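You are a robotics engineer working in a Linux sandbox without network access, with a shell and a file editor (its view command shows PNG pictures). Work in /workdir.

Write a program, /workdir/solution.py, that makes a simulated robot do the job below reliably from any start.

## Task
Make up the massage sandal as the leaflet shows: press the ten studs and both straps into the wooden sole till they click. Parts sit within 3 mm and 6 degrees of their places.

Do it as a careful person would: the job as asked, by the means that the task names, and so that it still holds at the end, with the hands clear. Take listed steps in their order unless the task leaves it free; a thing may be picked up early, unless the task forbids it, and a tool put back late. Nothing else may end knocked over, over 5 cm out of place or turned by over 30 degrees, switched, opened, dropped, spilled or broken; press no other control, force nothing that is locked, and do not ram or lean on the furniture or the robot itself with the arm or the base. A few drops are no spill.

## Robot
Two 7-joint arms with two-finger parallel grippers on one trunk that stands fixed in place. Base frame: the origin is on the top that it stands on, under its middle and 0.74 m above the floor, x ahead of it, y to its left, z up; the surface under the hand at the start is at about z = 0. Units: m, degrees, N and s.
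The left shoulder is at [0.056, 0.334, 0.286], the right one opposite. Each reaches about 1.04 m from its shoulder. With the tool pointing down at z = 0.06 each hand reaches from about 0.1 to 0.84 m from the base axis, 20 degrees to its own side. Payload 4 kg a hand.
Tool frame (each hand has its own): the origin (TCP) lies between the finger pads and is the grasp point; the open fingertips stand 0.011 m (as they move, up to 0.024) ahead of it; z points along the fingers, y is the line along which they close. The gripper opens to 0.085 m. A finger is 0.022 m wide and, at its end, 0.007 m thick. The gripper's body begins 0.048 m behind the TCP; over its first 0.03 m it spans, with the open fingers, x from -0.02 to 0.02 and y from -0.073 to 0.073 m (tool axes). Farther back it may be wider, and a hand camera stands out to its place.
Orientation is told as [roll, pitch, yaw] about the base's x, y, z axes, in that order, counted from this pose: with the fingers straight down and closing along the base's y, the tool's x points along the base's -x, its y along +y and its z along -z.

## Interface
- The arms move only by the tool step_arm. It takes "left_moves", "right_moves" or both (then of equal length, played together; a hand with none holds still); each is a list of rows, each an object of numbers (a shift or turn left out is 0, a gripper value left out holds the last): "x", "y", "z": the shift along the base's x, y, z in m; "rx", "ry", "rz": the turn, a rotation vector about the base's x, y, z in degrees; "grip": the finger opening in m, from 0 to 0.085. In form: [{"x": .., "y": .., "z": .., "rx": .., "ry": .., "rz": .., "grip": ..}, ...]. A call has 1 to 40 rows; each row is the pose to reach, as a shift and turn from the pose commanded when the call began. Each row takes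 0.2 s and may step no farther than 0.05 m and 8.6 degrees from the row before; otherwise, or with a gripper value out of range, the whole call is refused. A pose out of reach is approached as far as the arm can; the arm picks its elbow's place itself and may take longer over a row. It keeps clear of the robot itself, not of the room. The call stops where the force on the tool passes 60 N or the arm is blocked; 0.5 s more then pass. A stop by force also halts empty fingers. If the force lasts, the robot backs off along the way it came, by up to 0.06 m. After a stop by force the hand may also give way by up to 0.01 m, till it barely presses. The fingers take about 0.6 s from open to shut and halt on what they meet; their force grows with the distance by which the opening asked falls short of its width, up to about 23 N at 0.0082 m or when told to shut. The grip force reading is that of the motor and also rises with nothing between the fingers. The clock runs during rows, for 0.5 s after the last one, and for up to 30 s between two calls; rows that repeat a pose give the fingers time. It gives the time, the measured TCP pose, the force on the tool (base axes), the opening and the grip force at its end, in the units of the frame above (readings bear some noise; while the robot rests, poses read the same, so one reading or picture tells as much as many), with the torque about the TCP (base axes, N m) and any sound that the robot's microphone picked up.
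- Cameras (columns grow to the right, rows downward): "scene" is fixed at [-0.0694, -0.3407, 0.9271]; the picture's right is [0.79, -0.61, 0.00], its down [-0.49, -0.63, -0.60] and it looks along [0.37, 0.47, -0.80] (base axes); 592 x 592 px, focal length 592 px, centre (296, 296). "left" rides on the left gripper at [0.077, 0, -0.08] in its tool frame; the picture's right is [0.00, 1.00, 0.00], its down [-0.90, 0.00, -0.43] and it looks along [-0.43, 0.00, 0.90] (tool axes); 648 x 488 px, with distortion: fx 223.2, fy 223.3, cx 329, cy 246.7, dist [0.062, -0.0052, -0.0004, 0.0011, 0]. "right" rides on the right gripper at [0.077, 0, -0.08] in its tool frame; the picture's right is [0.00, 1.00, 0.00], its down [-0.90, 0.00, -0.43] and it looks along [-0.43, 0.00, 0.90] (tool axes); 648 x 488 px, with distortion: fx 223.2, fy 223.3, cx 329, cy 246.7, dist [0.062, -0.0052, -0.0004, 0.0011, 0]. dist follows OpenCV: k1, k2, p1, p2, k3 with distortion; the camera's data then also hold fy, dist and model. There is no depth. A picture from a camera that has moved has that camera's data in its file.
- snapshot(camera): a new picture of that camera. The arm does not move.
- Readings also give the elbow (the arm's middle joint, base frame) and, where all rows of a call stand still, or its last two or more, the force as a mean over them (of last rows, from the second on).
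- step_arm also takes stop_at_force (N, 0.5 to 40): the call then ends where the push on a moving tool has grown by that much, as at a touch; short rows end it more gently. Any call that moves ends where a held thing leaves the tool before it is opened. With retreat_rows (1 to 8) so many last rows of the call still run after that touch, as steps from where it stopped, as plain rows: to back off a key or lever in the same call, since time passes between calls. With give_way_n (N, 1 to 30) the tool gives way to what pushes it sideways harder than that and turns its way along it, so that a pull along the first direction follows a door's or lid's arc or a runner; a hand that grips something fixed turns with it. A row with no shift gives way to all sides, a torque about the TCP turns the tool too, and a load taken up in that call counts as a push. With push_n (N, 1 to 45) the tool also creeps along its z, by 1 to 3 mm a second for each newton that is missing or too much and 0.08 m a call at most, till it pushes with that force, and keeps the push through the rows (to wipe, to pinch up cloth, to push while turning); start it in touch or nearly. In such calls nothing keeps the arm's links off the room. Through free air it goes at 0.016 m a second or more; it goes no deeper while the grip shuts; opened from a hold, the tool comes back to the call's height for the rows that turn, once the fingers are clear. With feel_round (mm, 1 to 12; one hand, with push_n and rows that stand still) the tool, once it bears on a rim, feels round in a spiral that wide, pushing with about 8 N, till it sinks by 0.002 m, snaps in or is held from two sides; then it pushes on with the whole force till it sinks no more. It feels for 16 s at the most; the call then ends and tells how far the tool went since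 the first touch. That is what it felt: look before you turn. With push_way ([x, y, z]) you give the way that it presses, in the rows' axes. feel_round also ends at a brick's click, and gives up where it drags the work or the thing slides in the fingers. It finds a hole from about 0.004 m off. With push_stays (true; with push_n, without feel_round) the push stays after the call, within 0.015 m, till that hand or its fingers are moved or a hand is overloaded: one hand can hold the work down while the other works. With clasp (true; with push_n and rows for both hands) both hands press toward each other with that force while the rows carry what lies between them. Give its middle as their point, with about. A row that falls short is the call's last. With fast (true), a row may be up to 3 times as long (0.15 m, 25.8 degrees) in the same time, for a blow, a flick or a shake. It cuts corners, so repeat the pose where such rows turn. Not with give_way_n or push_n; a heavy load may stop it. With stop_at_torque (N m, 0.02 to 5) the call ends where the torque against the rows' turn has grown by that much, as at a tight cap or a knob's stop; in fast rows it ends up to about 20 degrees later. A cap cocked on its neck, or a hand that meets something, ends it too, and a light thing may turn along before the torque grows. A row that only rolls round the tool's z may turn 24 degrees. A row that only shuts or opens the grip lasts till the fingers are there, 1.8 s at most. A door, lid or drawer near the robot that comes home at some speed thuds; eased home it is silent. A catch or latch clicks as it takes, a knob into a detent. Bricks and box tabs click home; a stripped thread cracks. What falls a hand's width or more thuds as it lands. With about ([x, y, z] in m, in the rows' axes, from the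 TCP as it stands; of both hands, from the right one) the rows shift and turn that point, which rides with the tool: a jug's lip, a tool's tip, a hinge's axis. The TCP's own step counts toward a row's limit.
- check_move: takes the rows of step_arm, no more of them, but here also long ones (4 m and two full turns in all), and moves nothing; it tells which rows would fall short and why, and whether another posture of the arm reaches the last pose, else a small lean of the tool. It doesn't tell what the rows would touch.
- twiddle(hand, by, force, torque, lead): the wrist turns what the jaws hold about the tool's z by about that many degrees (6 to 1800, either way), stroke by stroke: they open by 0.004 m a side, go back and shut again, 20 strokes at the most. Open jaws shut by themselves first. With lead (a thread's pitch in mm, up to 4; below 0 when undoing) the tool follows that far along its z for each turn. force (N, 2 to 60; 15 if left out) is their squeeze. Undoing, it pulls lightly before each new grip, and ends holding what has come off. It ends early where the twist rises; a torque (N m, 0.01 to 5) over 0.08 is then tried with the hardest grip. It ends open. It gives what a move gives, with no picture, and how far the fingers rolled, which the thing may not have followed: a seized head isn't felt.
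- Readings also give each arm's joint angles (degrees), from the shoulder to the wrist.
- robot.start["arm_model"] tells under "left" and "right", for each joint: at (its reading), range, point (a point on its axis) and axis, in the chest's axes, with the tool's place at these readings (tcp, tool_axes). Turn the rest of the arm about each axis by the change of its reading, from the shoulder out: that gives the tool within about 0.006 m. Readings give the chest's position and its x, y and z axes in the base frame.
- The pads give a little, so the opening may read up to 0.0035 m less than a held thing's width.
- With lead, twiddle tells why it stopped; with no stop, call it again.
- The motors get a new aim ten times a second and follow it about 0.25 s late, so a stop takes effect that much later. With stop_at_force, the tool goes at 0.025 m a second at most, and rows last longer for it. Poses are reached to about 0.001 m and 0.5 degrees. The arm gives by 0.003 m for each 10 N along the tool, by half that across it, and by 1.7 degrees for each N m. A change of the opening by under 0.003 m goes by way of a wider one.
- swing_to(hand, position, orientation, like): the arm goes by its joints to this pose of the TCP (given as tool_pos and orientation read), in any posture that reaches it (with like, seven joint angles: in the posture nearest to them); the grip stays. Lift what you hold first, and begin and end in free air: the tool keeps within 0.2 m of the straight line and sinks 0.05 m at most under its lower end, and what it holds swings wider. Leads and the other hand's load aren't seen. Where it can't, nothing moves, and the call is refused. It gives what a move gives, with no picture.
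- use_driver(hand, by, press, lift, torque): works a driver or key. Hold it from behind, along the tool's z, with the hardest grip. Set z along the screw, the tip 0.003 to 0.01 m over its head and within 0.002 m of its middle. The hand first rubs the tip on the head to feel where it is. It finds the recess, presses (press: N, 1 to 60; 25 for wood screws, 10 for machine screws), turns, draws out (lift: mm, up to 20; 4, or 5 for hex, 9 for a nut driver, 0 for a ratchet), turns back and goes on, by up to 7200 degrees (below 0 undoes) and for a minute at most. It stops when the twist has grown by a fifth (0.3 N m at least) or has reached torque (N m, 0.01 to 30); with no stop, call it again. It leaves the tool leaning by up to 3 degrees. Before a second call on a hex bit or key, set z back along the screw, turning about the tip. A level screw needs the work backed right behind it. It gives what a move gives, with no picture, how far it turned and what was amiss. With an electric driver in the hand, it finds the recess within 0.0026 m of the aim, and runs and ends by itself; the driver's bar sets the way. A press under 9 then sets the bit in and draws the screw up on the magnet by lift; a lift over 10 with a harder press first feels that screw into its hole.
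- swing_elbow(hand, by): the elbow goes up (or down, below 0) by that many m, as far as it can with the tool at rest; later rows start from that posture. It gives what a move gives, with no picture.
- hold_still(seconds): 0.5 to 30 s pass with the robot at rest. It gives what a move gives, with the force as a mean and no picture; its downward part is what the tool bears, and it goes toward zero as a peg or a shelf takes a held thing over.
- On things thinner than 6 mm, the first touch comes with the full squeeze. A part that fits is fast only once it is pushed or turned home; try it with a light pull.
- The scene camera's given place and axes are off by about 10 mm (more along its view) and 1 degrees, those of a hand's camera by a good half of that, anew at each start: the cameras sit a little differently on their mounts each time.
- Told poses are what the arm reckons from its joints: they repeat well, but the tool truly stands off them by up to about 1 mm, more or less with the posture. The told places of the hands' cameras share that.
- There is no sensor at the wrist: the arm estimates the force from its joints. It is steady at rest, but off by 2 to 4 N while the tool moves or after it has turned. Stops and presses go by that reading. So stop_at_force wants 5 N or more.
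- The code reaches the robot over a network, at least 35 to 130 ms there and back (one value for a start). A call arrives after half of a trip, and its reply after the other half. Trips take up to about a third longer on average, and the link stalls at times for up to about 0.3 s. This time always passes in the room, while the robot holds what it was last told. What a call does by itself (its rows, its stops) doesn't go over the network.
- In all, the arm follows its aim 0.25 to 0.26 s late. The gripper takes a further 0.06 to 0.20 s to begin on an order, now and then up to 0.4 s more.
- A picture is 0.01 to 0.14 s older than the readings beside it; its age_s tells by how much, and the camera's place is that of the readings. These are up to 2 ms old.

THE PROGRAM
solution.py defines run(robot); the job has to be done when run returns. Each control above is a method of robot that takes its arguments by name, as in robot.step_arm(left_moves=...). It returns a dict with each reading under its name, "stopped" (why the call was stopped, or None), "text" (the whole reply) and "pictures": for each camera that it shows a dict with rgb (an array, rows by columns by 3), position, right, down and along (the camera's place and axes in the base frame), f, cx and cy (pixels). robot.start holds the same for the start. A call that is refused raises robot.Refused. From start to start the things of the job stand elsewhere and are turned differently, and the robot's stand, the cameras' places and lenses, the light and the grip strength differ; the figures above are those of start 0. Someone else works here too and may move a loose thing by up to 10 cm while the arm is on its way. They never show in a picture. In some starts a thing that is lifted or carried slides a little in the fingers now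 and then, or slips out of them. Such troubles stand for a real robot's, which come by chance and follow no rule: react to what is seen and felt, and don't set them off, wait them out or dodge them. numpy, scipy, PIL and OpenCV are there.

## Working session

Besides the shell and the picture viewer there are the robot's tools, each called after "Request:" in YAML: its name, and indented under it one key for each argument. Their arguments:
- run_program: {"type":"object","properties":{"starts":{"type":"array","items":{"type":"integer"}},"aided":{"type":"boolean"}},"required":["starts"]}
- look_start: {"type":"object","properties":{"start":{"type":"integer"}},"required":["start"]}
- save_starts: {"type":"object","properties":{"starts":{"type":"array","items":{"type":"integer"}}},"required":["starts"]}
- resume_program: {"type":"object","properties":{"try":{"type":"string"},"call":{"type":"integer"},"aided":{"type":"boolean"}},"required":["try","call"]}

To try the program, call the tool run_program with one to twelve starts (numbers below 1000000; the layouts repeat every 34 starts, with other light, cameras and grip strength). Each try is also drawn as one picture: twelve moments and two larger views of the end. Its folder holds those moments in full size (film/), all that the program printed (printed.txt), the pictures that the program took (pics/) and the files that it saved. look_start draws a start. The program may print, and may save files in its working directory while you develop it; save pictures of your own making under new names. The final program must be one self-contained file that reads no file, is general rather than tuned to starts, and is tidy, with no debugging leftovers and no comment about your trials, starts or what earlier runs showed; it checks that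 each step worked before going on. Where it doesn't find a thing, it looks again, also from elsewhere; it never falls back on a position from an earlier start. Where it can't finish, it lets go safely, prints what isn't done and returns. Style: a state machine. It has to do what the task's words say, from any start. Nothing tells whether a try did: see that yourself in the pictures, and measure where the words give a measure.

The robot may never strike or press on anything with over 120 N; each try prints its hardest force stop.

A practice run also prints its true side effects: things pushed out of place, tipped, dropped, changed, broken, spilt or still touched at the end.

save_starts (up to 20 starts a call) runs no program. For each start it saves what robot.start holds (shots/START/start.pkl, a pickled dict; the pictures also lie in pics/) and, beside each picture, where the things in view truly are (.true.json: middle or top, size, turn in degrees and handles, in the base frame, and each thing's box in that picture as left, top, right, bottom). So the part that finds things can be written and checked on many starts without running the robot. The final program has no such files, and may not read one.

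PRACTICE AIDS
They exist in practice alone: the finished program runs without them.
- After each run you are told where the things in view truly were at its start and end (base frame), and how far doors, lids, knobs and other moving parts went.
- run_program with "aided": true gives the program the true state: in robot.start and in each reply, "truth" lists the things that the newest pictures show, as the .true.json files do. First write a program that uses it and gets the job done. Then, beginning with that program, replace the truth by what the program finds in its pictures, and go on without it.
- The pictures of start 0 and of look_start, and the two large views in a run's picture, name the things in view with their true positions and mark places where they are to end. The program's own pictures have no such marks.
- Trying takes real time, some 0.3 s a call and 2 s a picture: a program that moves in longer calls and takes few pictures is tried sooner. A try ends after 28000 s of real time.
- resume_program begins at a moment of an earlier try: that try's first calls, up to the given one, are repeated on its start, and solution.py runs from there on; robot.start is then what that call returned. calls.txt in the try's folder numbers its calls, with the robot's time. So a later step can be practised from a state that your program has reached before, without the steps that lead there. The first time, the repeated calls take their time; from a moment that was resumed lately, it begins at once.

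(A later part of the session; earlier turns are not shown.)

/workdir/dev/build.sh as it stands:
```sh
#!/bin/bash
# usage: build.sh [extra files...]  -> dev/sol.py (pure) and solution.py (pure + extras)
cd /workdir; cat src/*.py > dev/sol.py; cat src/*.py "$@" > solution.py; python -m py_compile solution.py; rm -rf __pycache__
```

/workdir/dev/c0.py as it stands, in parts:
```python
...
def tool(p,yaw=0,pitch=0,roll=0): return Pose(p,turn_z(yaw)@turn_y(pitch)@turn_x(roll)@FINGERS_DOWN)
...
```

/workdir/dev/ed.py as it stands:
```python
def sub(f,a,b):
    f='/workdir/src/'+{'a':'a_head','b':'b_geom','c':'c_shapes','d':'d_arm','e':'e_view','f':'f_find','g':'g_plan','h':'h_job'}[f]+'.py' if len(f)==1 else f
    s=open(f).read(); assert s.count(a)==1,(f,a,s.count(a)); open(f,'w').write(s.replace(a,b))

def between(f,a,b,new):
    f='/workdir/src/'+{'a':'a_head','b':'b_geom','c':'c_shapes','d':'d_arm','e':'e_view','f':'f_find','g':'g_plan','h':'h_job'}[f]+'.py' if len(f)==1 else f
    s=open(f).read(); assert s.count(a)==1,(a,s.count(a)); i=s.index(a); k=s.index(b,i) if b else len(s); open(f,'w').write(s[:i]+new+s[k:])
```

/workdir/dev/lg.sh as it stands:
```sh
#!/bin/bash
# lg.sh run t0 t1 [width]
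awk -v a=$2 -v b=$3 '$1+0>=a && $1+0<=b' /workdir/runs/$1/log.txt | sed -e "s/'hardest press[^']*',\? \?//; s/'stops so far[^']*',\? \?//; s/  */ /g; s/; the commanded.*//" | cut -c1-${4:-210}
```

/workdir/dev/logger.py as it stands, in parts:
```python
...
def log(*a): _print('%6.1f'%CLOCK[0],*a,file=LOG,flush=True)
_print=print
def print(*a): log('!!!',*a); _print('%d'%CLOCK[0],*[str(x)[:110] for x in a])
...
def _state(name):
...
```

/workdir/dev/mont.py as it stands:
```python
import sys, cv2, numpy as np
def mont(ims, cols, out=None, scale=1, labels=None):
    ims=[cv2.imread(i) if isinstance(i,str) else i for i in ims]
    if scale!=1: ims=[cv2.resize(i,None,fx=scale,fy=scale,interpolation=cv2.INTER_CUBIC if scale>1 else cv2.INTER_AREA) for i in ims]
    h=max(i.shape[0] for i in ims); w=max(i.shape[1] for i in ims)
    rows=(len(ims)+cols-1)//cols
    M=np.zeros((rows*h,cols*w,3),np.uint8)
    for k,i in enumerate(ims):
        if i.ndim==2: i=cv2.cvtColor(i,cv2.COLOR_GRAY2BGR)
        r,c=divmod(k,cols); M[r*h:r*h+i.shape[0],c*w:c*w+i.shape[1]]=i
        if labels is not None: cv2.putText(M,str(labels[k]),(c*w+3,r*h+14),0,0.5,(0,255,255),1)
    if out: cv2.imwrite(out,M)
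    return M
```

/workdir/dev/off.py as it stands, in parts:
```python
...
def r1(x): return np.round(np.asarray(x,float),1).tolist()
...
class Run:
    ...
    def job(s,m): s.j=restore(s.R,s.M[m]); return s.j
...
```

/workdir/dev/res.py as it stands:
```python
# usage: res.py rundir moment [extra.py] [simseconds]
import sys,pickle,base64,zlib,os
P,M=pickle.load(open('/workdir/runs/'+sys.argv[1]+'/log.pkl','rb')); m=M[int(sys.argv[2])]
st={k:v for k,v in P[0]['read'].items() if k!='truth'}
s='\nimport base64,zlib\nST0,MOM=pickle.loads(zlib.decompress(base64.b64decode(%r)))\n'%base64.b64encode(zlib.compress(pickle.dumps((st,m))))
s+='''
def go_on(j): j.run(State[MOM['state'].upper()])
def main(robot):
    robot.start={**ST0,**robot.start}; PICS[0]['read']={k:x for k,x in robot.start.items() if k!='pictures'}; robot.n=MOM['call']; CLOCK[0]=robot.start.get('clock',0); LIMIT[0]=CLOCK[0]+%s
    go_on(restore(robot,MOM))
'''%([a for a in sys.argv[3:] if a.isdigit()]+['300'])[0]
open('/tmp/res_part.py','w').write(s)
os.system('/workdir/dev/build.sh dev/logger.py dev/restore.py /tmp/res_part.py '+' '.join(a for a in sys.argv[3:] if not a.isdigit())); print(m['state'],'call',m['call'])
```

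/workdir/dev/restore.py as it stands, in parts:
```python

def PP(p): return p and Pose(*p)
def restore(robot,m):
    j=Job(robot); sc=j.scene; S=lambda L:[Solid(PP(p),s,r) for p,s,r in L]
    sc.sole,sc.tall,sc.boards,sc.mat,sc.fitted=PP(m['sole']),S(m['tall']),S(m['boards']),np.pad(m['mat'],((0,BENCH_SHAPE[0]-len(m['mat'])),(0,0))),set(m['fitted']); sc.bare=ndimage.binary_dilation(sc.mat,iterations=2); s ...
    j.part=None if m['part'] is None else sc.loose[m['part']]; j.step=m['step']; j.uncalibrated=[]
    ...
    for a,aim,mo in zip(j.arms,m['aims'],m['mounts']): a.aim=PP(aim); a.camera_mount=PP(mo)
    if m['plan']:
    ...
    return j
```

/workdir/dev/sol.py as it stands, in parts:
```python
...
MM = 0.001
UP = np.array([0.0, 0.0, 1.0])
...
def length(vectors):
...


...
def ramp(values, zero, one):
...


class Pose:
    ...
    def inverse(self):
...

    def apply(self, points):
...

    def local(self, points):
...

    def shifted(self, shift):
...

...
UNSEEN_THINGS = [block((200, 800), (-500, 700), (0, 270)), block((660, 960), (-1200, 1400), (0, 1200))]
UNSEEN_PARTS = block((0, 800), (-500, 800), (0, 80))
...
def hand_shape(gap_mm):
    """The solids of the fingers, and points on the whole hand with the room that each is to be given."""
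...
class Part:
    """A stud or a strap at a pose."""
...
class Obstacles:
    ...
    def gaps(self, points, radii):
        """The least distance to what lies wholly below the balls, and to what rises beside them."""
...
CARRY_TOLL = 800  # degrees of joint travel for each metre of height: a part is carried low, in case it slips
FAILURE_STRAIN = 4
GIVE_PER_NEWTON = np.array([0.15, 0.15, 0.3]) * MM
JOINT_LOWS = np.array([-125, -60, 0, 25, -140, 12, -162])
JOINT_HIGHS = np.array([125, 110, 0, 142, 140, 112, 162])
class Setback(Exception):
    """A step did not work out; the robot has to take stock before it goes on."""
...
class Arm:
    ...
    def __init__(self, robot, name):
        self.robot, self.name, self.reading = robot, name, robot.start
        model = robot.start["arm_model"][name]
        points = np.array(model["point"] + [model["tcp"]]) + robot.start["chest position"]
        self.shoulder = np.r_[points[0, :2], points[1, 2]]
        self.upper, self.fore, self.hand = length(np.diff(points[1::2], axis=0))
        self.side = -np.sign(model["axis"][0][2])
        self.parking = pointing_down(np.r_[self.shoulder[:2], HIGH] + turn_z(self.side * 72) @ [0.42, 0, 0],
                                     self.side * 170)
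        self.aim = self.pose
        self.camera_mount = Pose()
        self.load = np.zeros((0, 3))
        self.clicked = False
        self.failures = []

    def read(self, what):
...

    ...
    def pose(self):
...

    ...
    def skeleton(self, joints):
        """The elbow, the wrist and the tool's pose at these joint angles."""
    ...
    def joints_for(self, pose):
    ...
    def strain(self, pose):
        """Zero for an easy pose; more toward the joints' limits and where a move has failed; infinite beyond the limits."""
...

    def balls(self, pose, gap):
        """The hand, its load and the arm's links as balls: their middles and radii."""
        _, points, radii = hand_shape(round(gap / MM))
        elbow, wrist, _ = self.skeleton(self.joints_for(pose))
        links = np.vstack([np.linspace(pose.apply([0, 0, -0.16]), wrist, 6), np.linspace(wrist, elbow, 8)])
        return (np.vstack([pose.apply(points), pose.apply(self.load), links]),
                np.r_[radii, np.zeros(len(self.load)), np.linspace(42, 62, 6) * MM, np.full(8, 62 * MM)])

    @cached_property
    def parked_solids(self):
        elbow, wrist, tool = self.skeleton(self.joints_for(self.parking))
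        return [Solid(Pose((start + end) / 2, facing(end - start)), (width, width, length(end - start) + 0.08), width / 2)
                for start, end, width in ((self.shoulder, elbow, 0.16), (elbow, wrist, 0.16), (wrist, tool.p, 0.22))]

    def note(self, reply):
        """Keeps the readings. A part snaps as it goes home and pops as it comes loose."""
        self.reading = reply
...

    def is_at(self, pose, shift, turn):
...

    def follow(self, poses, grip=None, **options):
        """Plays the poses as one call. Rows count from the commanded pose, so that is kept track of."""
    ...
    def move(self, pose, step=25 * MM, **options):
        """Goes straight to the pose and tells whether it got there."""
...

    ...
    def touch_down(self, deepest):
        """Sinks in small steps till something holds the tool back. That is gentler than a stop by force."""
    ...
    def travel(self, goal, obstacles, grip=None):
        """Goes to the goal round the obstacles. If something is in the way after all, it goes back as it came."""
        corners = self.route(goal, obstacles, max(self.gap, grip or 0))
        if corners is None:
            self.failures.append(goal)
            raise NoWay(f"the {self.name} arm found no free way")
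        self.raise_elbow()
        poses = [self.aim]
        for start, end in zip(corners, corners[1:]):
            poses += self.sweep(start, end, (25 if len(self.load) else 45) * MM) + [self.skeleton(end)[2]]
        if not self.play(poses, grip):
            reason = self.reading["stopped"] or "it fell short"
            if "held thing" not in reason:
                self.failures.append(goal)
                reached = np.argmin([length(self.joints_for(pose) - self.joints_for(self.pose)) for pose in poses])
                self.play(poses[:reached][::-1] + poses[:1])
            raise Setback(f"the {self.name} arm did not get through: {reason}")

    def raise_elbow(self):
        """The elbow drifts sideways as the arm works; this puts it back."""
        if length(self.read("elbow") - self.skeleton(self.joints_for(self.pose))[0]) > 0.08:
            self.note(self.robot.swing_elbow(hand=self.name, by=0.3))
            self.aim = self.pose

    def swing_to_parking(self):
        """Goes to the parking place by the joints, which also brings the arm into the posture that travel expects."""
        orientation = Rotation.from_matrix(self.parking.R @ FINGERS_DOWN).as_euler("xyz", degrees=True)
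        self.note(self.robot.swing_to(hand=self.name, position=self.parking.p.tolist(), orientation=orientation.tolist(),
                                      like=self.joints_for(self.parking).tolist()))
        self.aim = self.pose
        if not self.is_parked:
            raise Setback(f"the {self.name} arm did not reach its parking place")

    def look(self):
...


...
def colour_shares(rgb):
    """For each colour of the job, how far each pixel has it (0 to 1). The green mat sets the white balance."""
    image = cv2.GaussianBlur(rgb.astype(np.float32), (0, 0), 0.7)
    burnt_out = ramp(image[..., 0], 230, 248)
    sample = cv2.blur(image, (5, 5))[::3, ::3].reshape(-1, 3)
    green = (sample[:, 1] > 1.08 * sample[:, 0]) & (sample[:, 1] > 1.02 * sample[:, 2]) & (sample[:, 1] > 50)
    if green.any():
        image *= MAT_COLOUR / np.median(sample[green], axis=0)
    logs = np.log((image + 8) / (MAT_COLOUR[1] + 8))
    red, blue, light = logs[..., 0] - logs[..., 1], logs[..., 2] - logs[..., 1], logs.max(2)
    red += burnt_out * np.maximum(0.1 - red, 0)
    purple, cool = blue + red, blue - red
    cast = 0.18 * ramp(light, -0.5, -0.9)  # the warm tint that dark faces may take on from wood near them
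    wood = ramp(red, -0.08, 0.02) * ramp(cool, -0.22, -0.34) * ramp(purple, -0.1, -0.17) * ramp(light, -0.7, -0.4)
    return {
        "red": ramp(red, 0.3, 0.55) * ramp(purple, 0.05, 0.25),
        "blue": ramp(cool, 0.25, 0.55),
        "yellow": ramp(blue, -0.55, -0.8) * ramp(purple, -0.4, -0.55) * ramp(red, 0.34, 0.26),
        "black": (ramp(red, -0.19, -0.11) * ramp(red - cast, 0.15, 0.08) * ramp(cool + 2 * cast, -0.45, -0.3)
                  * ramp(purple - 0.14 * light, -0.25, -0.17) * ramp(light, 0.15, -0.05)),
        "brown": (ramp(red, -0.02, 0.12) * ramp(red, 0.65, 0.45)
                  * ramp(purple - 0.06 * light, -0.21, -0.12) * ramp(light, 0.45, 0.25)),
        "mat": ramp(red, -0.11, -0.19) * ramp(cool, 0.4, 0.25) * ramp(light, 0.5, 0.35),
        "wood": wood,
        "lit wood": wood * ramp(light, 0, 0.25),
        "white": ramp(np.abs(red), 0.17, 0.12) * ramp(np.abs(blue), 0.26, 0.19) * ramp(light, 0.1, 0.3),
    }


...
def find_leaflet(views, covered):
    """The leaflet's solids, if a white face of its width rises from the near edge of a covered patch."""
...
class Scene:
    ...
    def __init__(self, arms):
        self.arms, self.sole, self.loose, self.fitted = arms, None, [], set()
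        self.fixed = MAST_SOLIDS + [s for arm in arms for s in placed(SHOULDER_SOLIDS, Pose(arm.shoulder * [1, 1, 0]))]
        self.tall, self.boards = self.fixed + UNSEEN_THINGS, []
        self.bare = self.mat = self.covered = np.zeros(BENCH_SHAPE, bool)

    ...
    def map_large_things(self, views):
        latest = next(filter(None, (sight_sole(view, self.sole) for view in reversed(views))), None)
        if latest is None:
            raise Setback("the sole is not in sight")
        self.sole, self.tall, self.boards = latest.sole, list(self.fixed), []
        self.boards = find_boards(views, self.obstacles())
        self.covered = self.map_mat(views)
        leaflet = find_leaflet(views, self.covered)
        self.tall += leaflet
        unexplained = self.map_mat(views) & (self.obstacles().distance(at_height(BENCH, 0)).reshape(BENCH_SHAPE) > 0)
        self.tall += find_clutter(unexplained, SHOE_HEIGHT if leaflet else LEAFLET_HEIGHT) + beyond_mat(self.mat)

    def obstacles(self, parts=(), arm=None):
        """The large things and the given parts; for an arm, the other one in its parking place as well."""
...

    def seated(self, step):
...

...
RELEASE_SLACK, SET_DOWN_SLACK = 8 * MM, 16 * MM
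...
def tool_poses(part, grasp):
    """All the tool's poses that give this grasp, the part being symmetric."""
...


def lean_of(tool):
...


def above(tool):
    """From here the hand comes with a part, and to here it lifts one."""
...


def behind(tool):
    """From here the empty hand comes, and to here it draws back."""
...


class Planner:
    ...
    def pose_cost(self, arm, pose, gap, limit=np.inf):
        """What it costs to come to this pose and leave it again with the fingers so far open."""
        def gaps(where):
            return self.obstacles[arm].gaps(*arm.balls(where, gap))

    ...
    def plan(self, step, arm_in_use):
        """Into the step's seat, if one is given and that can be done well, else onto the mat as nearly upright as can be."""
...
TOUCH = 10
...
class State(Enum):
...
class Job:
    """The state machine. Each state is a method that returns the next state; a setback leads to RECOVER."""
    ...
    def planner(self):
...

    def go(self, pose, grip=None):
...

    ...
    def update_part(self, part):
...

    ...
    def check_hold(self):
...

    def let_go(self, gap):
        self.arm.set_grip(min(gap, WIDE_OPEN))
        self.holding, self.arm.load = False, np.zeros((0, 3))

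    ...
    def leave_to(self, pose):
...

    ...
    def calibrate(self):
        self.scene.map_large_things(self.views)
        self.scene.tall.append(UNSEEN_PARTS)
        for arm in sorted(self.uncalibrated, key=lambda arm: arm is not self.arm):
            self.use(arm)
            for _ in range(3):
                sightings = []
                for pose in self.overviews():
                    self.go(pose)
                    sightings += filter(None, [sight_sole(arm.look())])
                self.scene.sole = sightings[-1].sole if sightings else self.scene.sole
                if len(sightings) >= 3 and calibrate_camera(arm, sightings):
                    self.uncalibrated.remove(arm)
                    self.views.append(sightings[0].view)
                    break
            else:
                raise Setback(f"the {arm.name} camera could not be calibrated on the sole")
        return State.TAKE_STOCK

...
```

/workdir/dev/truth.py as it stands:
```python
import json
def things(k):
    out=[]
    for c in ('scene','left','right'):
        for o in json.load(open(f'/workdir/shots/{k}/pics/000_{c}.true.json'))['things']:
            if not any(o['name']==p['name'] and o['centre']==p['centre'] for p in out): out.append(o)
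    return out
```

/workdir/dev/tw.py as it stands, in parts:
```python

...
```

```bash
cd /workdir && cat > /tmp/a.py <<'E'
exec(open('/workdir/dev/off.py').read())
W=[]
for d in sorted(glob.glob('runs/02[12467]_*')):
    R=Run(d[5:])
    for k in range(1,len(R.files),3):
        rgb=cv2.imread(R.files[k-1])[...,::-1]; s=cv2.blur(rgb.astype(np.float32),(5,5))[::3,::3].reshape(-1,3); r,g,b=s.T
        a=(g>1.08*r)&(g>1.02*b)&(g>50); c=(g*g>1.33*r*b)&(g>np.maximum(r,b)*1.02)&(g>50)
        A,C=np.median(s[a],0),np.median(s[c],0); W.append((*(np.log(A/C)-np.log(A/C)[1])[[0,2]],np.log(A/C)[1],a.mean(),c.mean(),C[1]**2/C[0]/C[2],int(d.split('start')[1]),k))
W=np.array(W); np.set_printoptions(precision=3); print(np.percentile(W[:,:6],[0,1,5,50,95,99,100],axis=0)); print(W[np.argsort(-np.abs(W[:,:2]).max(1))[:5]])
E
python /tmp/a.py
```

```text
[[-0.01  -0.002 -0.008  0.126  0.121  1.396]
 [-0.002 -0.001 -0.002  0.178  0.182  1.423]
 [-0.001 -0.    -0.     0.231  0.232  1.451]
 [-0.     0.     0.001  0.453  0.456  1.526]
 [ 0.     0.001  0.003  0.621  0.624  1.602]
 [ 0.001  0.002  0.006  0.67   0.673  1.622]
 [ 0.005  0.006  0.016  0.736  0.738  1.661]]
[[ -0.01    0.006   0.006   0.421   0.432   1.622 118.     94.   ]
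 [ -0.008   0.004   0.004   0.373   0.385   1.544  60.     31.   ]
 [  0.003   0.006   0.016   0.409   0.437   1.487  58.     73.   ]
 [ -0.003   0.006   0.001   0.377   0.382   1.547  57.     49.   ]
 [  0.004   0.005   0.003   0.335   0.32    1.563 117.    121.   ]]
```

```bash
cd /workdir && python - <<'E'
exec(open('/workdir/dev/ed.py').read())
between('e','    sample = cv2.blur(image','    if green.any()','''    sample = cv2.blur(image, (5, 5))[::3, ::3].reshape(-1, 3)
    r, g, b = sample.T
    green = (g * g > 1.33 * r * b) & (g > 1.02 * np.maximum(r, b)) & (g > 50)
''')
sub('e','''    wood = ramp(red, -0.08, 0.02) * ramp(cool, -0.22, -0.34) * ramp(purple, -0.1, -0.17) * ramp(light, -0.7, -0.4)''',
'''    sheen = 0.12 * ramp(light, 0.25, 0.45)
    wood = ramp(red, -0.08, 0.02) * ramp(cool, -0.22, -0.34) * ramp(purple - sheen, -0.1, -0.17) * ramp(light, -0.7, -0.4)''')
sub('f','''        leaflet = find_leaflet(views, self.covered)
        self.tall += leaflet
''','''        self.leaflet = find_leaflet(views, self.covered) or self.leaflet
        self.tall += self.leaflet
''')
sub('f','SHOE_HEIGHT if leaflet else','SHOE_HEIGHT if self.leaflet else')
sub('f','self.tall, self.boards = self.fixed + UNSEEN_THINGS, []','self.tall, self.boards, self.leaflet = self.fixed + UNSEEN_THINGS, [], []')
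sub('h','''        self.scene.tall.append(UNSEEN_PARTS)
''','''        if not self.scene.leaflet and self.surveys < 3:
            self.scene.tall += UNSEEN_THINGS
            raise Setback("the leaflet is not in sight")
        self.scene.tall.append(UNSEEN_PARTS)
''')
between('d','    def raise_elbow(self):','    def swing_to_parking','''    def raise_elbow(self):
        """The elbow drifts sideways as the arm works; this puts it back."""
        if length(self.read("elbow") - self.skeleton(self.joints_for(self.pose))[0]) > 0.08:
            self.aim = self.pose
            self.note(self.robot.swing_elbow(hand=self.name, by=0.3))
            self.follow([self.aim] * 2)

''')
sub('d','''        self.raise_elbow()
        poses = [self.aim]
''','''        poses = [self.aim]
        self.raise_elbow()
''')
E
cat > /tmp/a.py <<'E'
exec(open('/workdir/dev/off.py').read())
R=Run('027_start123'); j=R.job(10); sc=j.scene; a=j.arm; g=j.plan.grasp
a.load=g.tool.local(np.vstack(j.part.shape.hulls))
pl=j.planner()
for p in tool_poses(sc.seated(0),g)[::3]: print(round(a.strain(p),1),pl.obstacles[a].gaps(*a.balls(p,g.width+RELEASE_SLACK))*1000,pl.pose_cost(a,p,g.width+RELEASE_SLACK))
E
python /tmp/a.py; grep -h "elbow raised" -A1 runs/027_*/log.txt | grep -v -E "elbow|--" | head -5 | cut -c1-160
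```

```text
0.0 [ 18. -10.] inf
0.0 [ 18. -10.] inf
0.0 [ 18. -10.] inf
0.0 [ 18. -10.] inf
0.0 [ 18. -10.] inf
inf [ 18. -10.] inf
inf [ 18.   -23.72] inf
inf [ 18. -10.] inf
  66.9   #25 r 13 [200.0, -100.0, 320.0] err [-0.2, 0.5, -0.5] 0.4 F [-2.2, -0.8, 3.1] gap 85.2 j3 -46  
  75.9   #30 r 11 [460.0, -200.0, 320.0] err [-0.4, -0.8, -0.5] 0.3 F [-1.3, -1.1, 1.0] gap 85.2 j3 -9  
 117.4   #45 l 15 [317.3, 173.7, 130.0] err [-0.0, -0.7, 0.4] 0.4 F [1.6, 2.6, 4.9] gap 85.2 j3 -24  
 156.4   #52 l 9 [445.7, 395.1, 90.0] err [-0.2, 0.8, -0.2] 0.1 F [1.3, 1.7, 4.4] gap 85.2 j3 20  
 175.8   #62 l 6 [316.0, 285.1, 106.0] err [0.4, -0.4, -0.5] 0.3 F [0.2, 1.3, -0.8] gap 20.1 j3 26  
```

```bash
cd /workdir && python - <<'E'
exec(open('/workdir/dev/ed.py').read())
sub('d','''            self.follow([self.aim] * 2)
''','''            if not self.is_at(self.aim, 2 * MM, 1):
                self.follow([self.aim] * 2)
''')
between('d','    def balls(self','    @cached_property','''    def balls(self, pose, gap, with_load=True):
        """The hand, its load and the arm's links as balls: their middles and radii."""
        _, points, radii = hand_shape(round(gap / MM))
        load = self.load if with_load else NO_LOAD
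        elbow, wrist, _ = self.skeleton(self.joints_for(pose))
        links = np.vstack([np.linspace(pose.apply([0, 0, -0.16]), wrist, 6), np.linspace(wrist, elbow, 8)])
        return (np.vstack([pose.apply(points), pose.apply(load), links]),
                np.r_[radii, np.zeros(len(load)), np.linspace(42, 62, 6) * MM, np.full(8, 62 * MM)])

''')
sub('d','self.load = np.zeros((0, 3))','self.load = NO_LOAD')
sub('d','FAILURE_STRAIN = 4\n','FAILURE_STRAIN = 4\nNO_LOAD = np.zeros((0, 3))\n')
sub('h','False, np.zeros((0, 3))','False, NO_LOAD')
sub('g','arm.balls(where, gap))','arm.balls(where, gap, with_load=False))')
E
python /tmp/a.py; echo; dev/lg.sh 027_start123 1005 1045 200; echo; dev/lg.sh 027_start120 985 1004 200;  echo; dev/lg.sh 027_start120 1465 1481 200
```

```text
0.0 [ 18. -10.] 0.4919608570033059
0.0 [ 18. -10.] 0.41471805408170764
0.0 [ 18. -10.] 0.39463853195627907
0.0 [ 18. -10.] 0.45990125956392436
0.0 [ 18. -10.] 0.5540657696108373
inf [ 18. -10.] inf
inf [ 18.   -23.72] inf
inf [ 18. -10.] inf

1006.2 #439 l 14 [379.1, 402.7, 105.3] err [-0.9, -0.3, -0.9] 0.2 F [-0.8, 0.2, -0.6] gap 33.9 j3 -2 
1006.2 pic 130 left inspect 
1006.2 likeness 0.94 3 
1006.2 part brown [418.8, 537.7, 35.2] tilt 0 az 0 yaw 119 floor 0.0
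1006.2 == make_plan m128 11
1006.2 plan left c0.4 w36/49 a0 lean 0>0 IN cpu 0.1
1006.2 == approach m129 11
1010.7 #441 l 12 [418.8, 537.7, 128.2] err [-0.4, 0.3, -0.6] 0.1 F [0.4, 1.8, 1.2] gap 48.7 j3 -18 
1010.7 pic 131 left approach 
1010.7 likeness 0.95 1 
1010.7 part brown [418.8, 537.7, 35.2] tilt 0 az 0 yaw 119 floor 0.0
1010.7 == pick m130 11
1014.0 #443 l 4 [418.8, 537.7, 78.2] err [-0.7, -0.2, -1.0] 0.1 F [1.2, -0.5, -0.1] gap 48.7 j3 -15 stop_a=10 
1015.0 #444 l 2 [418.8, 537.7, 78.2] err [-0.0, 0.9, 0.7] 0.1 F [1.0, -0.7, -2.1] gap 48.7 j3 -16 
1016.0 #445 l 2 [418.8, 537.7, 78.2] err [0.2, -0.5, 0.4] 0.1 F [0.7, 0.1, -1.7] gap 48.7 j3 -16 
1017.8 #446 l 1 [418.8, 537.7, 78.2] err [0.4, -0.4, -0.1] 0.4 F [0.9, 0.1, -2.5] gap 36.0 j3 -15 
1019.4 #447 l 5 [418.8, 537.7, 128.2] err [-0.3, -0.9, 0.5] 0.4 F [-0.4, -1.3, -2.2] gap 36.0 j3 -17 
1019.4 == carry m131 11
1019.4 route l [418.8, 537.7, 128.2] -> [324.9, 175.1, 146.2] [[328.0, 298.0, 140.0]] cpu 0.1
1024.5 #448 l 22 [324.9, 175.1, 146.2] err [-0.0, -0.9, -0.5] 0.4 F [0.4, -0.5, -1.4] gap 36.0 j3 -12 
1024.5 pic 132 left carry 
1024.5 sole 132 ([329.9, 175.3], -87.8, 8, 7)
1024.5 == insert m132 11
1027.3 #450 l 3 [325.0, 175.6, 111.2] err [-0.2, -0.3, 1.4] 0.4 F [-0.1, -3.3, 1.3] gap 36.0 j3 -11 stop_a=10 ['stopped in row 3 (left hand): the force on the tool changed by as much as was asked
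1027.3 !!! INSERT: something is in the way above the sole
1027.3 == recover m133 11
1028.1 #451 l 1 [324.8, 175.3, 112.6] err [-0.2, -0.2, 1.1] 0.0 F [0.3, -3.3, -0.3] gap 36.0 j3 -11 
1029.8 #452 l 5 [324.8, 175.3, 162.6] err [0.2, -0.2, 1.2] 0.1 F [-0.4, -2.3, -1.5] gap 36.0 j3 -13 
1029.8 == set_down m134 11
1029.8 route l [324.8, 175.3, 162.6] -> [532.0, 500.0, 129.4] [[327.0, 371.0, 140.0]] cpu 0.1
1035.4 #453 l 23 [532.0, 500.0, 129.4] err [-0.2, -0.2, 0.5] 0.2 F [-1.5, -0.2, -0.9] gap 36.0 j3 9 
1038.1 #454 l 3 [532.0, 500.0, 82.4] err [-0.4, -0.2, 2.4] 0.3 F [1.2, -0.4, 5.3] gap 36.0 j3 8 stop_a=10 
1038.9 #455 l 1 [531.6, 499.8, 84.3] err [0.0, 0.1, 0.4] 0.1 F [1.2, -0.8, 7.0] gap 36.0 j3 8 
1039.7 #456 l 1 [531.6, 499.8, 83.8] err [0.1, 0.1, 0.9] 0.1 F [1.2, -0.7, 7.0] gap 36.0 j3 8 
1040.5 #457 l 1 [531.6, 499.8, 83.3] err [0.3, 0.2, 1.3] 0.2 F [0.9, -1.0, 8.3] gap 36.0 j3 8 
1041.4 #458 l 1 [531.6, 499.8, 82.8] err [0.3, 0.2, 1.8] 0.2 F [1.1, -1.1, 8.1] gap 36.0 j3 8 
1042.2 #459 l 1 [531.6, 499.8, 82.3] err [0.4, 0.2, 2.0] 0.3 F [0.2, -1.4, 10.1] gap 36.0 j3 8 
1043.0 #460 l 1 [532.0, 500.0, 84.3] err [-0.1, -0.2, 0.1] 0.1 F [0.9, -0.7, 6.6] gap 36.0 j3 8 
1044.5 #461 l 1 [532.0, 500.0, 84.3] err [-0.1, -0.1, 0.0] 0.0 F [1.6, -0.9, 1.1] gap 52.5 j3 8 

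 985.4 #438 l 12 [492.6, 393.6, 106.0] err [-0.8, -0.1, -0.6] 0.3 F [0.5, -0.3, 2.5] gap 25.3 j3 22 
 985.4 pic 122 left inspect 
 985.4 likeness 0.93 3 
 985.4 part brown [531.5, 529.6, 35.2] tilt 0 az 0 yaw 30 floor 0.0
 985.4 == make_plan m128 11
 985.4 plan left c0.2 w36/49 a0 lean 0>0 IN cpu 0.0
 985.4 == approach m129 11
 989.1 #440 l 6 [531.5, 529.6, 128.2] err [0.0, 0.1, -0.1] 0.2 F [0.5, -1.7, 0.5] gap 49.3 j3 31 
 989.1 pic 123 left approach 
 989.1 likeness 0.95 1 
 989.1 part brown [531.5, 529.6, 35.2] tilt 0 az 0 yaw 30 floor 0.0
 989.1 == pick m130 11
 992.4 #442 l 3 [531.5, 529.6, 78.2] err [-0.4, -0.1, -0.4] 0.3 F [0.5, 0.3, 0.3] gap 49.3 j3 28 stop_a=10 
 993.9 #443 l 1 [531.5, 529.6, 78.2] err [-0.3, -0.1, -0.1] 0.2 F [0.0, 1.3, 0.7] gap 36.0 j3 28 
 995.5 #444 l 5 [531.5, 529.6, 128.2] err [0.0, -0.2, 0.2] 0.2 F [-0.7, 1.5, -0.8] gap 36.0 j3 30 
 995.5 == carry m131 11
 995.5 route l [531.5, 529.6, 128.2] -> [317.4, 197.4, 146.2] [[329.0, 311.0, 140.0]] cpu 0.1
1000.4 #445 l 21 [317.4, 197.4, 146.2] err [-0.2, -0.7, -0.5] 0.2 F [-0.4, 0.7, 0.2] gap 36.0 j3 24 
1000.4 pic 124 left carry 
1000.4 sole 124 ([321.4, 197.5], -90.3, 8, 7)
1000.4 == insert m132 11
1003.1 #447 l 3 [316.5, 198.0, 111.2] err [-0.4, 0.1, 2.2] 0.2 F [-0.5, 0.4, 1.2] gap 36.0 j3 22 stop_a=10 ['stopped in row 3 (left hand): the force on the tool changed by as much as was asked
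1003.1 !!! INSERT: something is in the way above the sole
1003.1 == recover m133 11
1003.9 #448 l 1 [316.1, 198.1, 113.4] err [0.0, 0.0, 0.0] 0.1 F [-0.6, 0.2, 1.1] gap 36.0 j3 22 

1468.0 #698 l 18 [396.7, 416.3, 105.2] err [0.0, -0.0, -0.1] 0.2 F [-2.2, 0.9, -1.0] gap 20.8 j3 7 
1468.0 pic 167 left inspect 
1468.0 likeness 0.91 3 
1468.0 part brown [529.5, 456.7, 35.3] tilt 0 az 0 yaw -1 floor 0.0
1468.0 == make_plan m181 11
1468.0 plan left c2.0 w36/49 a0 lean 0>0 IN cpu 0.0
1468.0 == approach m182 11
1473.3 #700 l 14 [529.5, 456.7, 128.2] err [-0.3, -0.8, -0.4] 0.1 F [-3.0, 3.6, 0.4] gap 48.8 j3 -18 
1473.3 pic 168 left approach 
1473.3 likeness 0.95 1 
1473.3 part brown [529.5, 456.7, 35.3] tilt 0 az 0 yaw -1 floor 0.0
1473.3 == pick m183 11
1476.5 #702 l 3 [529.5, 456.7, 78.2] err [-0.2, -0.2, -0.3] 0.2 F [0.9, -0.5, 0.6] gap 48.8 j3 -16 stop_a=10 
1478.1 #703 l 1 [529.5, 456.7, 78.2] err [-0.2, -0.1, -0.2] 0.2 F [1.3, -0.3, 0.9] gap 36.0 j3 -16 
1479.7 #704 l 5 [529.5, 456.7, 128.2] err [-0.1, -0.8, -0.5] 0.2 F [-0.4, 0.3, -1.5] gap 0.0 j3 -17 
1479.7 !!! PICK: the brown part is not in the fingers as it should be
1479.7 == recover m184 11
1480.7 #705 l 1 [529.4, 455.9, 127.7] err [-0.1, 0.1, -0.3] 0.1 F [-0.3, 0.1, -1.5] gap 0.0 j3 -17 ['stopped in row 1 (left hand): the held thing left the tool
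```

```bash
cd /workdir && cat > dev/t_stand.py <<'E'
import glob,re,sys
for d in sorted(glob.glob('runs/%s_*'%sys.argv[1])):
    st='';cur=None;part=None;ev=[]
    for l in open(d+'/log.txt'):
        l=re.sub(' +',' ',l).strip()
        if ' == ' in l: st=l.split()[2]; mm=l.split()[3]
        m=re.search(r' part (\w+) (\[.*?\]) tilt (\d+) az (\S+) yaw (\S+)',l)
        if m and st=='inspect':
            if cur: print(d[5:],cur,ev,'->',m.group(2),'t',m.group(3),'az',m.group(4)); cur=None
            part=m.group(1,3)
        m=re.search(r' plan (\w)\w+ c\S+ (w\d+)/\d+ (a\d+) lean (\S+) (\[.*\])',l)
        if m and part[0] in('black','brown') and int(m.group(3)[1:])<65: cur=(mm,part[0],part[1])+m.groups(); ev=[]
        if cur and '!!!' in l: ev.append('TROUBLE')
        if cur and st in('pick',) and '#' in l: g=re.search(r'gap (\S+)',l); ev=[g.group(1)] if g else ev
E
python dev/t_stand.py '02[0-7]' | tr -d "',"
```

```text
020_start10 (m97 black 0 l w8 a45 45>45 [530.8 456.6 28.3]) [8.7] -> [487.0 426.3 27.5] t 0 az 0
020_start31 (m65 brown 0 l w36 a30 30>30 [516.0 555.1 78.1]) [36.0] -> [169.4 279.3 8.0] t 90 az 93
020_start31 (m135 brown 90 l w8 a45 45>45 [468.0 571.1 28.3]) [8.8] -> [515.2 561.9 35.2] t 0 az 0
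020_start4 (m86 black 0 l w8 a45 45>45 [506.7 574.2 28.3]) [9.3] -> [501.3 498.3 13.0] t 90 az -60
020_start4 (m92 black 90 l w5 a64 33>64 [464.0 590.2 43.0]) [4.9] -> [473.6 547.5 28.3] t 4 az 153
020_start4 (m106 brown 0 l w5 a50 50>50 [484.5 495.3 54.1]) [4.3] -> [461.3 480.9 18.0] t 90 az 126
020_start4 (m112 brown 90 l w8 a45 45>45 [490.4 571.1 28.3]) [8.7] -> [476.7 523.4 35.2] t 0 az 0
021_start47 (m94 brown 0 l w5 a40 40>40 [462.1 600.1 55.6]) [4.7] -> [501.1 615.2 35.2] t 0 az 0
021_start50 (m94 brown 90 l w8 a45 45>45 [538.4 627.1 28.3]) [8.7] -> [523.9 580.4 35.2] t 0 az 0
021_start52 (m106 black 0 r w5 a48 48>48 [153.3 125.8 45.8]) [5.3] -> [167.0 163.3 27.5] t 0 az 0
022_start43 (m109 brown 90 l w8 a45 45>45 [546.4 647.1 28.3]) [8.7 TROUBLE] -> [543.0 435.8 18.0] t 90 az 112
022_start43 (m118 brown 90 l w5 a50 45>50 [492.3 578.3 54.1]) [4.3] -> [532.3 591.9 35.2] t 0 az 0
022_start53 (m89 black 0 l w5 a48 48>48 [501.8 569.3 45.8]) [5.0] -> [567.6 567.7 13.0] t 90 az -26
022_start53 (m95 black 90 l w5 a64 33>64 [552.0 614.2 43.0]) [5.3] -> [582.5 574.3 13.0] t 90 az -12
022_start53 (m107 black 90 l w8 a45 45>45 [586.7 618.2 28.3]) [8.9] -> [578.2 548.3 13.0] t 90 az -60
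022_start53 (m119 black 90 l w8 a45 45>45 [586.7 618.2 28.3]) [8.9 TROUBLE] -> [600.4 433.5 13.0] t 90 az 7
022_start53 (m142 black 90 l w8 a45 45>45 [512.6 575.4 28.3]) [8.9] -> [563.7 571.8 27.5] t 0 az 0
022_start85 (m100 black 90 l w8 a45 45>45 [558.7 566.2 28.3]) [8.8] -> [535.7 522.6 27.5] t 0 az 0
024_start58 (m104 black 90 l w8 a45 45>45 [484.6 571.4 28.3]) [8.7] -> [550.7 543.9 13.0] t 90 az -60
024_start58 (m110 black 90 l w5 a64 33>64 [481.8 584.0 43.0]) [4.7] -> [540.2 623.9 13.0] t 90 az 60
024_start58 (m116 black 90 l w5 a64 33>64 [481.4 585.3 43.0]) [4.7] -> [523.1 599.1 27.5] t 0 az 0
024_start61 (m102 brown 90 l w5 a60 33>60 [499.2 547.4 52.3]) [4.8] -> [543.4 554.1 35.2] t 0 az 0
026_start102 (m86 black 90 r w5 a56 45>56 [166.7 125.8 44.6]) [4.9] -> [197.8 155.4 27.5] t 0 az 0
026_start104 (m109 brown 90 l w8 a45 45>45 [476.0 591.1 28.3]) [9.3] -> [523.3 581.5 35.2] t 0 az 0
026_start106 (m86 black 0 l w8 a45 45>45 [570.7 542.2 28.3]) [9.2] -> [547.2 496.0 27.5] t 0 az 0
026_start106 (m100 brown 0 l w5 a50 50>50 [436.3 502.3 54.1]) [4.4] -> [476.5 517.5 35.2] t 0 az 0
026_start112 (m86 black 0 l w8 a45 45>45 [530.8 456.6 28.3]) [8.9] -> [487.9 427.1 27.5] t 0 az 0
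027_start115 (m94 brown 0 r w8 a45 45>45 [562.4 -8.9 28.3]) [8.8] -> [572.3 -75.7 18.0] t 90 az -62
027_start115 (m100 brown 90 r w5 a60 33>60 [556.6 -19.2 52.3]) [4.4] -> [568.3 -96.8 18.0] t 90 az -61
027_start115 (m117 brown 90 r w8 a45 45>45 [566.4 -52.9 28.3]) [8.8] -> [575.4 -140.8 18.0] t 90 az -60
027_start115 (m129 brown 90 r w8 a45 45>45 [566.4 -52.9 28.3]) [9.2] -> [570.1 -132.7 18.0] t 90 az -60
027_start115 (m144 brown 90 l w5 a60 33>60 [457.6 120.5 52.3]) [4.4] -> [471.6 73.6 18.0] t 90 az -103
027_start115 (m150 brown 90 l w8 a45 45>45 [570.4 112.9 28.3]) [8.8 TROUBLE] -> [530.4 48.9 33.7] t 158 az -118
027_start115 (m165 brown 90 l w8 a45 45>45 [534.4 643.1 28.3]) [8.8] -> [502.8 637.7 18.0] t 90 az 121
027_start115 (m171 brown 90 l w8 a45 45>45 [522.4 663.1 28.3]) [8.8] -> [484.6 673.3 18.4] t 91 az 118
027_start115 (m177 brown 91 l w8 a45 46>45 [460.9 601.6 28.3]) [8.8] -> [536.0 599.2 18.0] t 90 az -31
027_start115 (m189 brown 90 l w8 a45 45>45 [472.0 607.1 28.3]) [9.2] -> [485.8 639.6 18.0] t 90 az 120
027_start115 (m195 brown 90 l w8 a45 45>45 [522.4 659.1 28.3]) [8.8] -> [507.5 612.2 35.2] t 0 az 0
027_start118 (m115 brown 90 l w8 a45 45>45 [538.4 627.1 28.3]) [8.8] -> [550.4 535.0 18.0] t 90 az -60
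027_start118 (m127 brown 90 l w8 a45 45>45 [496.0 587.1 28.3]) [9.2] -> [543.4 576.1 35.2] t 0 az 0
027_start119 (m92 black 90 l w8 a45 45>45 [476.6 595.4 28.3]) [8.9] -> [526.9 591.4 27.5] t 0 az 0
027_start120 (m100 black 0 r w5 a48 48>48 [153.3 125.8 45.8]) [5.3] -> [168.0 162.2 27.5] t 0 az 0
027_start120 (m122 brown 90 l w8 a45 45>45 [546.4 575.1 28.3]) [8.8] -> [531.5 529.6 35.2] t 0 az 0
027_start120 (m145 brown 90 l w8 a45 45>45 [546.4 575.1 28.3]) [9.2] -> [554.2 489.3 18.0] t 90 az -60
027_start120 (m151 brown 90 l w5 a60 33>60 [536.6 504.8 52.3]) [4.7] -> [550.1 460.6 18.0] t 90 az -43
027_start120 (m163 brown 90 l w8 a45 45>45 [534.4 639.1 28.3]) [8.8] -> [538.9 560.4 18.0] t 90 az -60
027_start120 (m169 brown 90 l w5 a60 33>60 [558.4 508.5 52.3]) [4.7] -> [545.4 471.2 18.0] t 90 az -73
027_start120 (m175 brown 90 l w5 a60 33>60 [558.4 492.5 52.3]) [4.7] -> [529.5 456.7 35.3] t 0 az 0
027_start120 (m189 brown 90 l w8 a45 45>45 [542.4 603.1 28.3]) [8.8] -> [511.6 603.3 18.0] t 90 az 117
027_start120 (m195 brown 90 l w8 a45 45>45 [546.4 575.1 28.3]) [TROUBLE] -> [511.4 602.5 18.0] t 90 az 117
027_start120 (m202 brown 90 l w8 a45 45>45 [468.0 611.1 28.3]) [8.8 TROUBLE] -> [623.3 627.8 33.8] t 157 az 114
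027_start120 (m217 brown 90 l w8 a45 45>45 [546.4 603.1 28.3]) [8.8] -> [511.9 603.7 18.0] t 90 az 120
027_start120 (m223 brown 90 l w8 a45 45>45 [468.0 611.1 28.3]) [8.8] -> [479.7 646.6 18.2] t 91 az 120
027_start120 (m229 brown 91 l w8 a45 46>45 [484.0 551.1 28.3]) [8.8] -> [531.6 540.1 35.2] t 0 az 0
```

```bash
cd /workdir && cat > /tmp/a.py <<'E'
exec(open('/workdir/dev/off.py').read())
for d in sorted(glob.glob('runs/02[0-7]_*')):
    R=Run(d[5:])
    for i,m in enumerate(R.M[:-3]):
        if m['state']=='set_down' and m['step']>=10 and [x['state'] for x in R.M[i+1:i+4]]==['choose','inspect','make_plan']:
            j=R.job(i); pl=j.plan; p=Part(j.part.kind,pl.place@pl.grasp.tool.inverse())
            if p.tilt<5 and pl.grasp.width<0.02:
                q=R.job(i+3).part; z=pl.place.R[:,2]
                print(d[5:],i,p.kind,'from t%.0f'%j.part.tilt,'w%d a%.0f'%(pl.grasp.width*1000,lean_of(pl.grasp.tool)),'cam','up' if pl.place.R[2,0]>0 else 'dn','->','STANDS %s'%r1(p.pose.local(q.pose.p)*1000) if q.tilt<20 else 'away' if q.pose.R[:2,2]@z[:2]>0 else 'toward')
E
python /tmp/a.py
```

```text
020_start10 100 black from t0 w8 a45 cam up -> STANDS [-1.0, -1.7, -1.2]
020_start31 138 brown from t90 w8 a45 cam up -> STANDS [0.3, 2.0, -1.2]
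020_start4 89 black from t0 w8 a45 cam up -> away
020_start4 95 black from t90 w5 a64 cam up -> STANDS [-1.5, 0.2, -0.4]
020_start4 109 brown from t0 w5 a50 cam dn -> toward
020_start4 115 brown from t90 w8 a45 cam up -> STANDS [0.4, -0.9, -1.2]
021_start47 97 brown from t0 w5 a40 cam dn -> STANDS [-1.3, 0.1, -1.2]
021_start50 97 brown from t90 w8 a45 cam up -> STANDS [0.2, 0.4, -1.2]
021_start52 109 black from t0 w5 a48 cam up -> STANDS [-2.3, 2.1, -1.2]
022_start43 121 brown from t90 w5 a50 cam up -> STANDS [-2.3, 3.4, -1.2]
022_start53 92 black from t0 w5 a48 cam up -> away
022_start53 98 black from t90 w5 a64 cam up -> away
022_start53 110 black from t90 w8 a45 cam up -> away
022_start53 145 black from t90 w8 a45 cam up -> STANDS [-0.4, -0.1, -1.2]
022_start85 103 black from t90 w8 a45 cam up -> STANDS [1.0, 2.4, -1.2]
024_start58 107 black from t90 w8 a45 cam up -> away
024_start58 113 black from t90 w5 a64 cam up -> away
024_start58 119 black from t90 w5 a64 cam up -> STANDS [2.2, 2.3, -1.2]
024_start61 105 brown from t90 w5 a60 cam up -> STANDS [1.5, 1.6, -1.2]
026_start102 89 black from t90 w5 a56 cam dn -> STANDS [-1.8, 0.6, -1.2]
026_start104 112 brown from t90 w8 a45 cam up -> STANDS [0.1, 1.7, -1.2]
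026_start106 89 black from t0 w8 a45 cam up -> STANDS [-0.7, 0.4, -1.2]
026_start106 103 brown from t0 w5 a50 cam dn -> STANDS [-1.6, 1.9, -1.2]
026_start112 89 black from t0 w8 a45 cam up -> STANDS [-0.1, -0.9, -1.2]
027_start115 97 brown from t0 w8 a45 cam up -> away
027_start115 103 brown from t90 w5 a60 cam dn -> away
027_start115 120 brown from t90 w8 a45 cam up -> away
027_start115 132 brown from t90 w8 a45 cam up -> away
027_start115 147 brown from t90 w5 a60 cam dn -> away
027_start115 168 brown from t90 w8 a45 cam up -> toward
027_start115 174 brown from t90 w8 a45 cam up -> toward
027_start115 180 brown from t91 w8 a45 cam dn -> away
027_start115 192 brown from t90 w8 a45 cam up -> toward
027_start115 198 brown from t90 w8 a45 cam up -> STANDS [-0.3, 0.4, -1.2]
027_start118 118 brown from t90 w8 a45 cam up -> away
027_start118 130 brown from t90 w8 a45 cam up -> STANDS [-0.4, 0.4, -1.2]
027_start119 95 black from t90 w8 a45 cam up -> STANDS [-1.3, 0.1, -1.2]
027_start120 103 black from t0 w5 a48 cam up -> STANDS [-2.6, 3.6, -1.2]
027_start120 125 brown from t90 w8 a45 cam up -> STANDS [0.3, 1.6, -1.2]
027_start120 148 brown from t90 w8 a45 cam up -> away
027_start120 154 brown from t90 w5 a60 cam dn -> away
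027_start120 166 brown from t90 w8 a45 cam up -> away
027_start120 172 brown from t90 w5 a60 cam dn -> away
027_start120 178 brown from t90 w5 a60 cam dn -> STANDS [-2.5, 0.7, -1.2]
027_start120 192 brown from t90 w8 a45 cam up -> toward
027_start120 220 brown from t90 w8 a45 cam up -> toward
027_start120 226 brown from t90 w8 a45 cam up -> toward
027_start120 232 brown from t91 w8 a45 cam dn -> STANDS [-0.3, 0.3, -1.2]
```

```bash
cd /workdir && cat dev/tw.py | head -40; cat > /tmp/x1.py <<'E'

def peek(j,tag):
    a=j.arm; r=j.robot._r.snapshot(camera='scene'); T=[o for o in r.get('truth',[]) if o['name'].startswith(j.part.kind)]
    if not T: r=j.robot._r.snapshot(camera=a.name); T=[o for o in r.get('truth',[]) if o['name'].startswith(j.part.kind)]
    h=Part(j.part.kind,a.pose@j.plan.grasp.tool.inverse())
    if T: o=T[0]; _print(tag,'d(part axes)',r1((np.array(o['centre'])-h.middle)@h.pose.R*1000),'tilt',o['tilt'],'planned %.1f'%h.tilt,'yaw',o['yaw'],'gap',r1(a.gap*1000),'F',r1(a.read('force')))
    if tag=='over': _print(o, 'hand z in part axes',r1(a.pose.R[:,2]@h.pose.R))
def set_down(self):
    arm, place = self.arm, self.plan.place
    peek(self,'lifted')
    self.go(above(place)); peek(self,'over')
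    self.check_hold()
    if arm.move(place.shifted(UP * 3 * MM), stop_at_force=TOUCH):
        peek(self,'near'); arm.touch_down(9 * MM)
    peek(self,'touched'); arm.follow([arm.pose]); peek(self,'eased'); arm.look()
    self.let_go(arm.gap + SET_DOWN_SLACK); peek(self,'open'); arm.look(); arm.follow([arm.aim]*3); peek(self,'later')
    self.update_part(Part(self.part.kind, arm.pose @ self.plan.grasp.tool.inverse()))
    self.leave_to(behind(arm.aim)); peek(self,'left')
    return State.CHOOSE
Job.set_down=set_down; _state('set_down')
E
python dev/res.py 027_start120 190 /tmp/x1.py 120
```

```text
def true_part(o):
    kind=o['name'].split()[0]; sh=SHAPES[kind]
    if sh.is_stud: R=turn_z(o['yaw'])@turn_y(o['tilt'])
    else: R=turn_z(o['yaw']-90)@turn_x(o['tilt'])
    return Part(kind,Pose(np.array(o['centre'])-R[:,2]*sh.height/2,R))
def true_solids(T):
    S=list(MAST_SOLIDS)+placed(SHOULDER_SOLIDS,Pose((0.06,0.33,0)))+placed(SHOULDER_SOLIDS,Pose((0.06,-0.33,0)))
    for o in T:
        P=flat_pose(*o['centre'][:2],o['yaw']); n=o['name']
        if 'leaflet' in n: S+=placed(LEAFLET_SOLIDS,P)
        elif 'wooden' in n: S+=placed(SOLE_SOLIDS,P)
        elif 'stud' in n or 'strap' in n: pass
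        else: S.append(Solid(Pose(o['centre'],P.R),o['size']))
    return S
def merge_truth(T,new):
    for o in new or []:
        T[:]=[p for p in T if not (p['name']==o['name'] and length(np.subtract(p['centre'],o['centre']))<0.025)]+[o]
approach call 738
```

Request:
resume_program:
  try: "027_start120"
  call: 738
  aided: true

```text
start 120: the program ran to its end; ended at 1723 s after 84 calls; force stops 0; side effects: none; picture: runs/028_start120/film.png
truly, at the start (base frame, m): wooden sole middle [0.324, 0.196, 0.014], turned -90.0 degrees; red massage stud middle [0.469, -0.158, 0.012], turned 7.0 degrees; blue massage stud middle [0.23, 0.363, 0.02], turned 112.0 degrees; blue massage stud middle [0.192, -0.148, 0.012], turned 151.0 degrees; yellow massage stud middle [0.238, 0.093, 0.014], turned -131.0 degrees; yellow massage stud middle [0.445, -0.054, 0.014], turned 78.0 degrees; red massage stud middle [0.197, 0.52, 0.012], turned 142.0 degrees; red massage stud middle [0.235, 0.259, 0.012], turned 18.0 degrees; blue massage stud middle [0.407, 0.249, 0.012], turned -152.0 degrees; yellow massage stud middle [0.206, 0.014, 0.014], turned 129.0 degrees; blue massage stud middle [0.196, 0.472, 0.012], turned 53.0 degrees; brown instep strap middle [0.331, 0.64, 0.035], turned 126.0 degrees; black toe strap middle [0.463, -0.219, 0.028], turned 88.0 degrees; sandal parts board middle [0.323, -0.095, 0.009], turned -90.0 degrees; sandal parts board middle [0.323, 0.455, 0.009], turned -90.0 degrees; sandal leaflet middle [0.589, 0.082, 0.133], turned -92.0 degrees
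truly, at the end (base frame, m): wooden sole middle [0.322, 0.198, 0.014], turned -90.0 degrees; red massage stud middle [0.342, 0.16, 0.03], turned -32.0 degrees; yellow massage stud middle [0.341, 0.091, 0.032], turned -68.0 degrees; red massage stud middle [0.3, 0.16, 0.03], turned 88.0 degrees; blue massage stud middle [0.322, 0.129, 0.03], turned -54.0 degrees; yellow massage stud middle [0.317, 0.198, 0.032], turned -152.0 degrees; brown instep strap middle [0.512, 0.6, 0.018], turned 117.0 degrees; black toe strap middle [0.322, 0.129, 0.046], turned -90.0 degrees; upturned shoe middle [0.478, -0.33, 0.08], turned -90.0 degrees; sandal parts board middle [0.323, -0.095, 0.009], turned -90.0 degrees; cream tray middle [0.183, 0.935, 0.018], turned -90.0 degrees; sandal leaflet middle [0.589, 0.082, 0.133], turned -92.0 degrees; sandal parts board middle [0.323, 0.455, 0.009], turned -90.0 degrees
lifted d(part axes) [0.2, 0.1, -0.9] tilt 90 planned 90.1 yaw 12.0 gap 8.8 F [0.8, -1.4, -0.9]
over d(part axes) [-0.3, -0.1, -0.9] tilt 0 planned 0.2 yaw -60.0 gap 8.8 F [-1.4, 2.0, -1.2]
{'name': 'brown instep strap', 'centre': [0.528, 0.556, 0.086], 'size': [0.036, 0.081, 0.07], 'yaw': -60.0, 'tilt': 0, 'foot_top_z': [0.051, 0.121]} hand z in part axes [0.0, -0.7, -0.7]
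near d(part axes) [-0.5, -0.7, -0.4] tilt 0 planned 0.1 yaw -60.0 gap 8.8 F [0.9, -1.8, 0.8]
touched d(part axes) [-0.6, 2.4, 1.6] tilt 8 planned 0.3 yaw -60.0 gap 8.8 F [0.8, 0.9, 2.8]
eased d(part axes) [-0.2, 3.3, 1.8] tilt 9 planned 0.2 yaw -60.0 gap 8.8 F [1.4, -0.3, 0.2]
open d(part axes) [-0.0, 11.3, -0.1] tilt 24 planned 0.2 yaw -62.0 gap 25.3 F [1.6, -0.4, 0.0]
later d(part axes) [-0.1, 11.4, -0.2] tilt 24 planned 0.2 yaw -62.0 gap 25.3 F [1.6, -0.2, 0.4]
left d(part axes) [6.4, -14.6, -35.3] tilt 16 planned 0.1 yaw -60.0 gap 25.3 F [0.4, -0.5, -0.6]
1642 APPROACH: the left arm did not get through: it fell short
DEV CUTOFF
1722 Not done: these parts are not pressed in: brown.
rss 190 MB cpu 6
```

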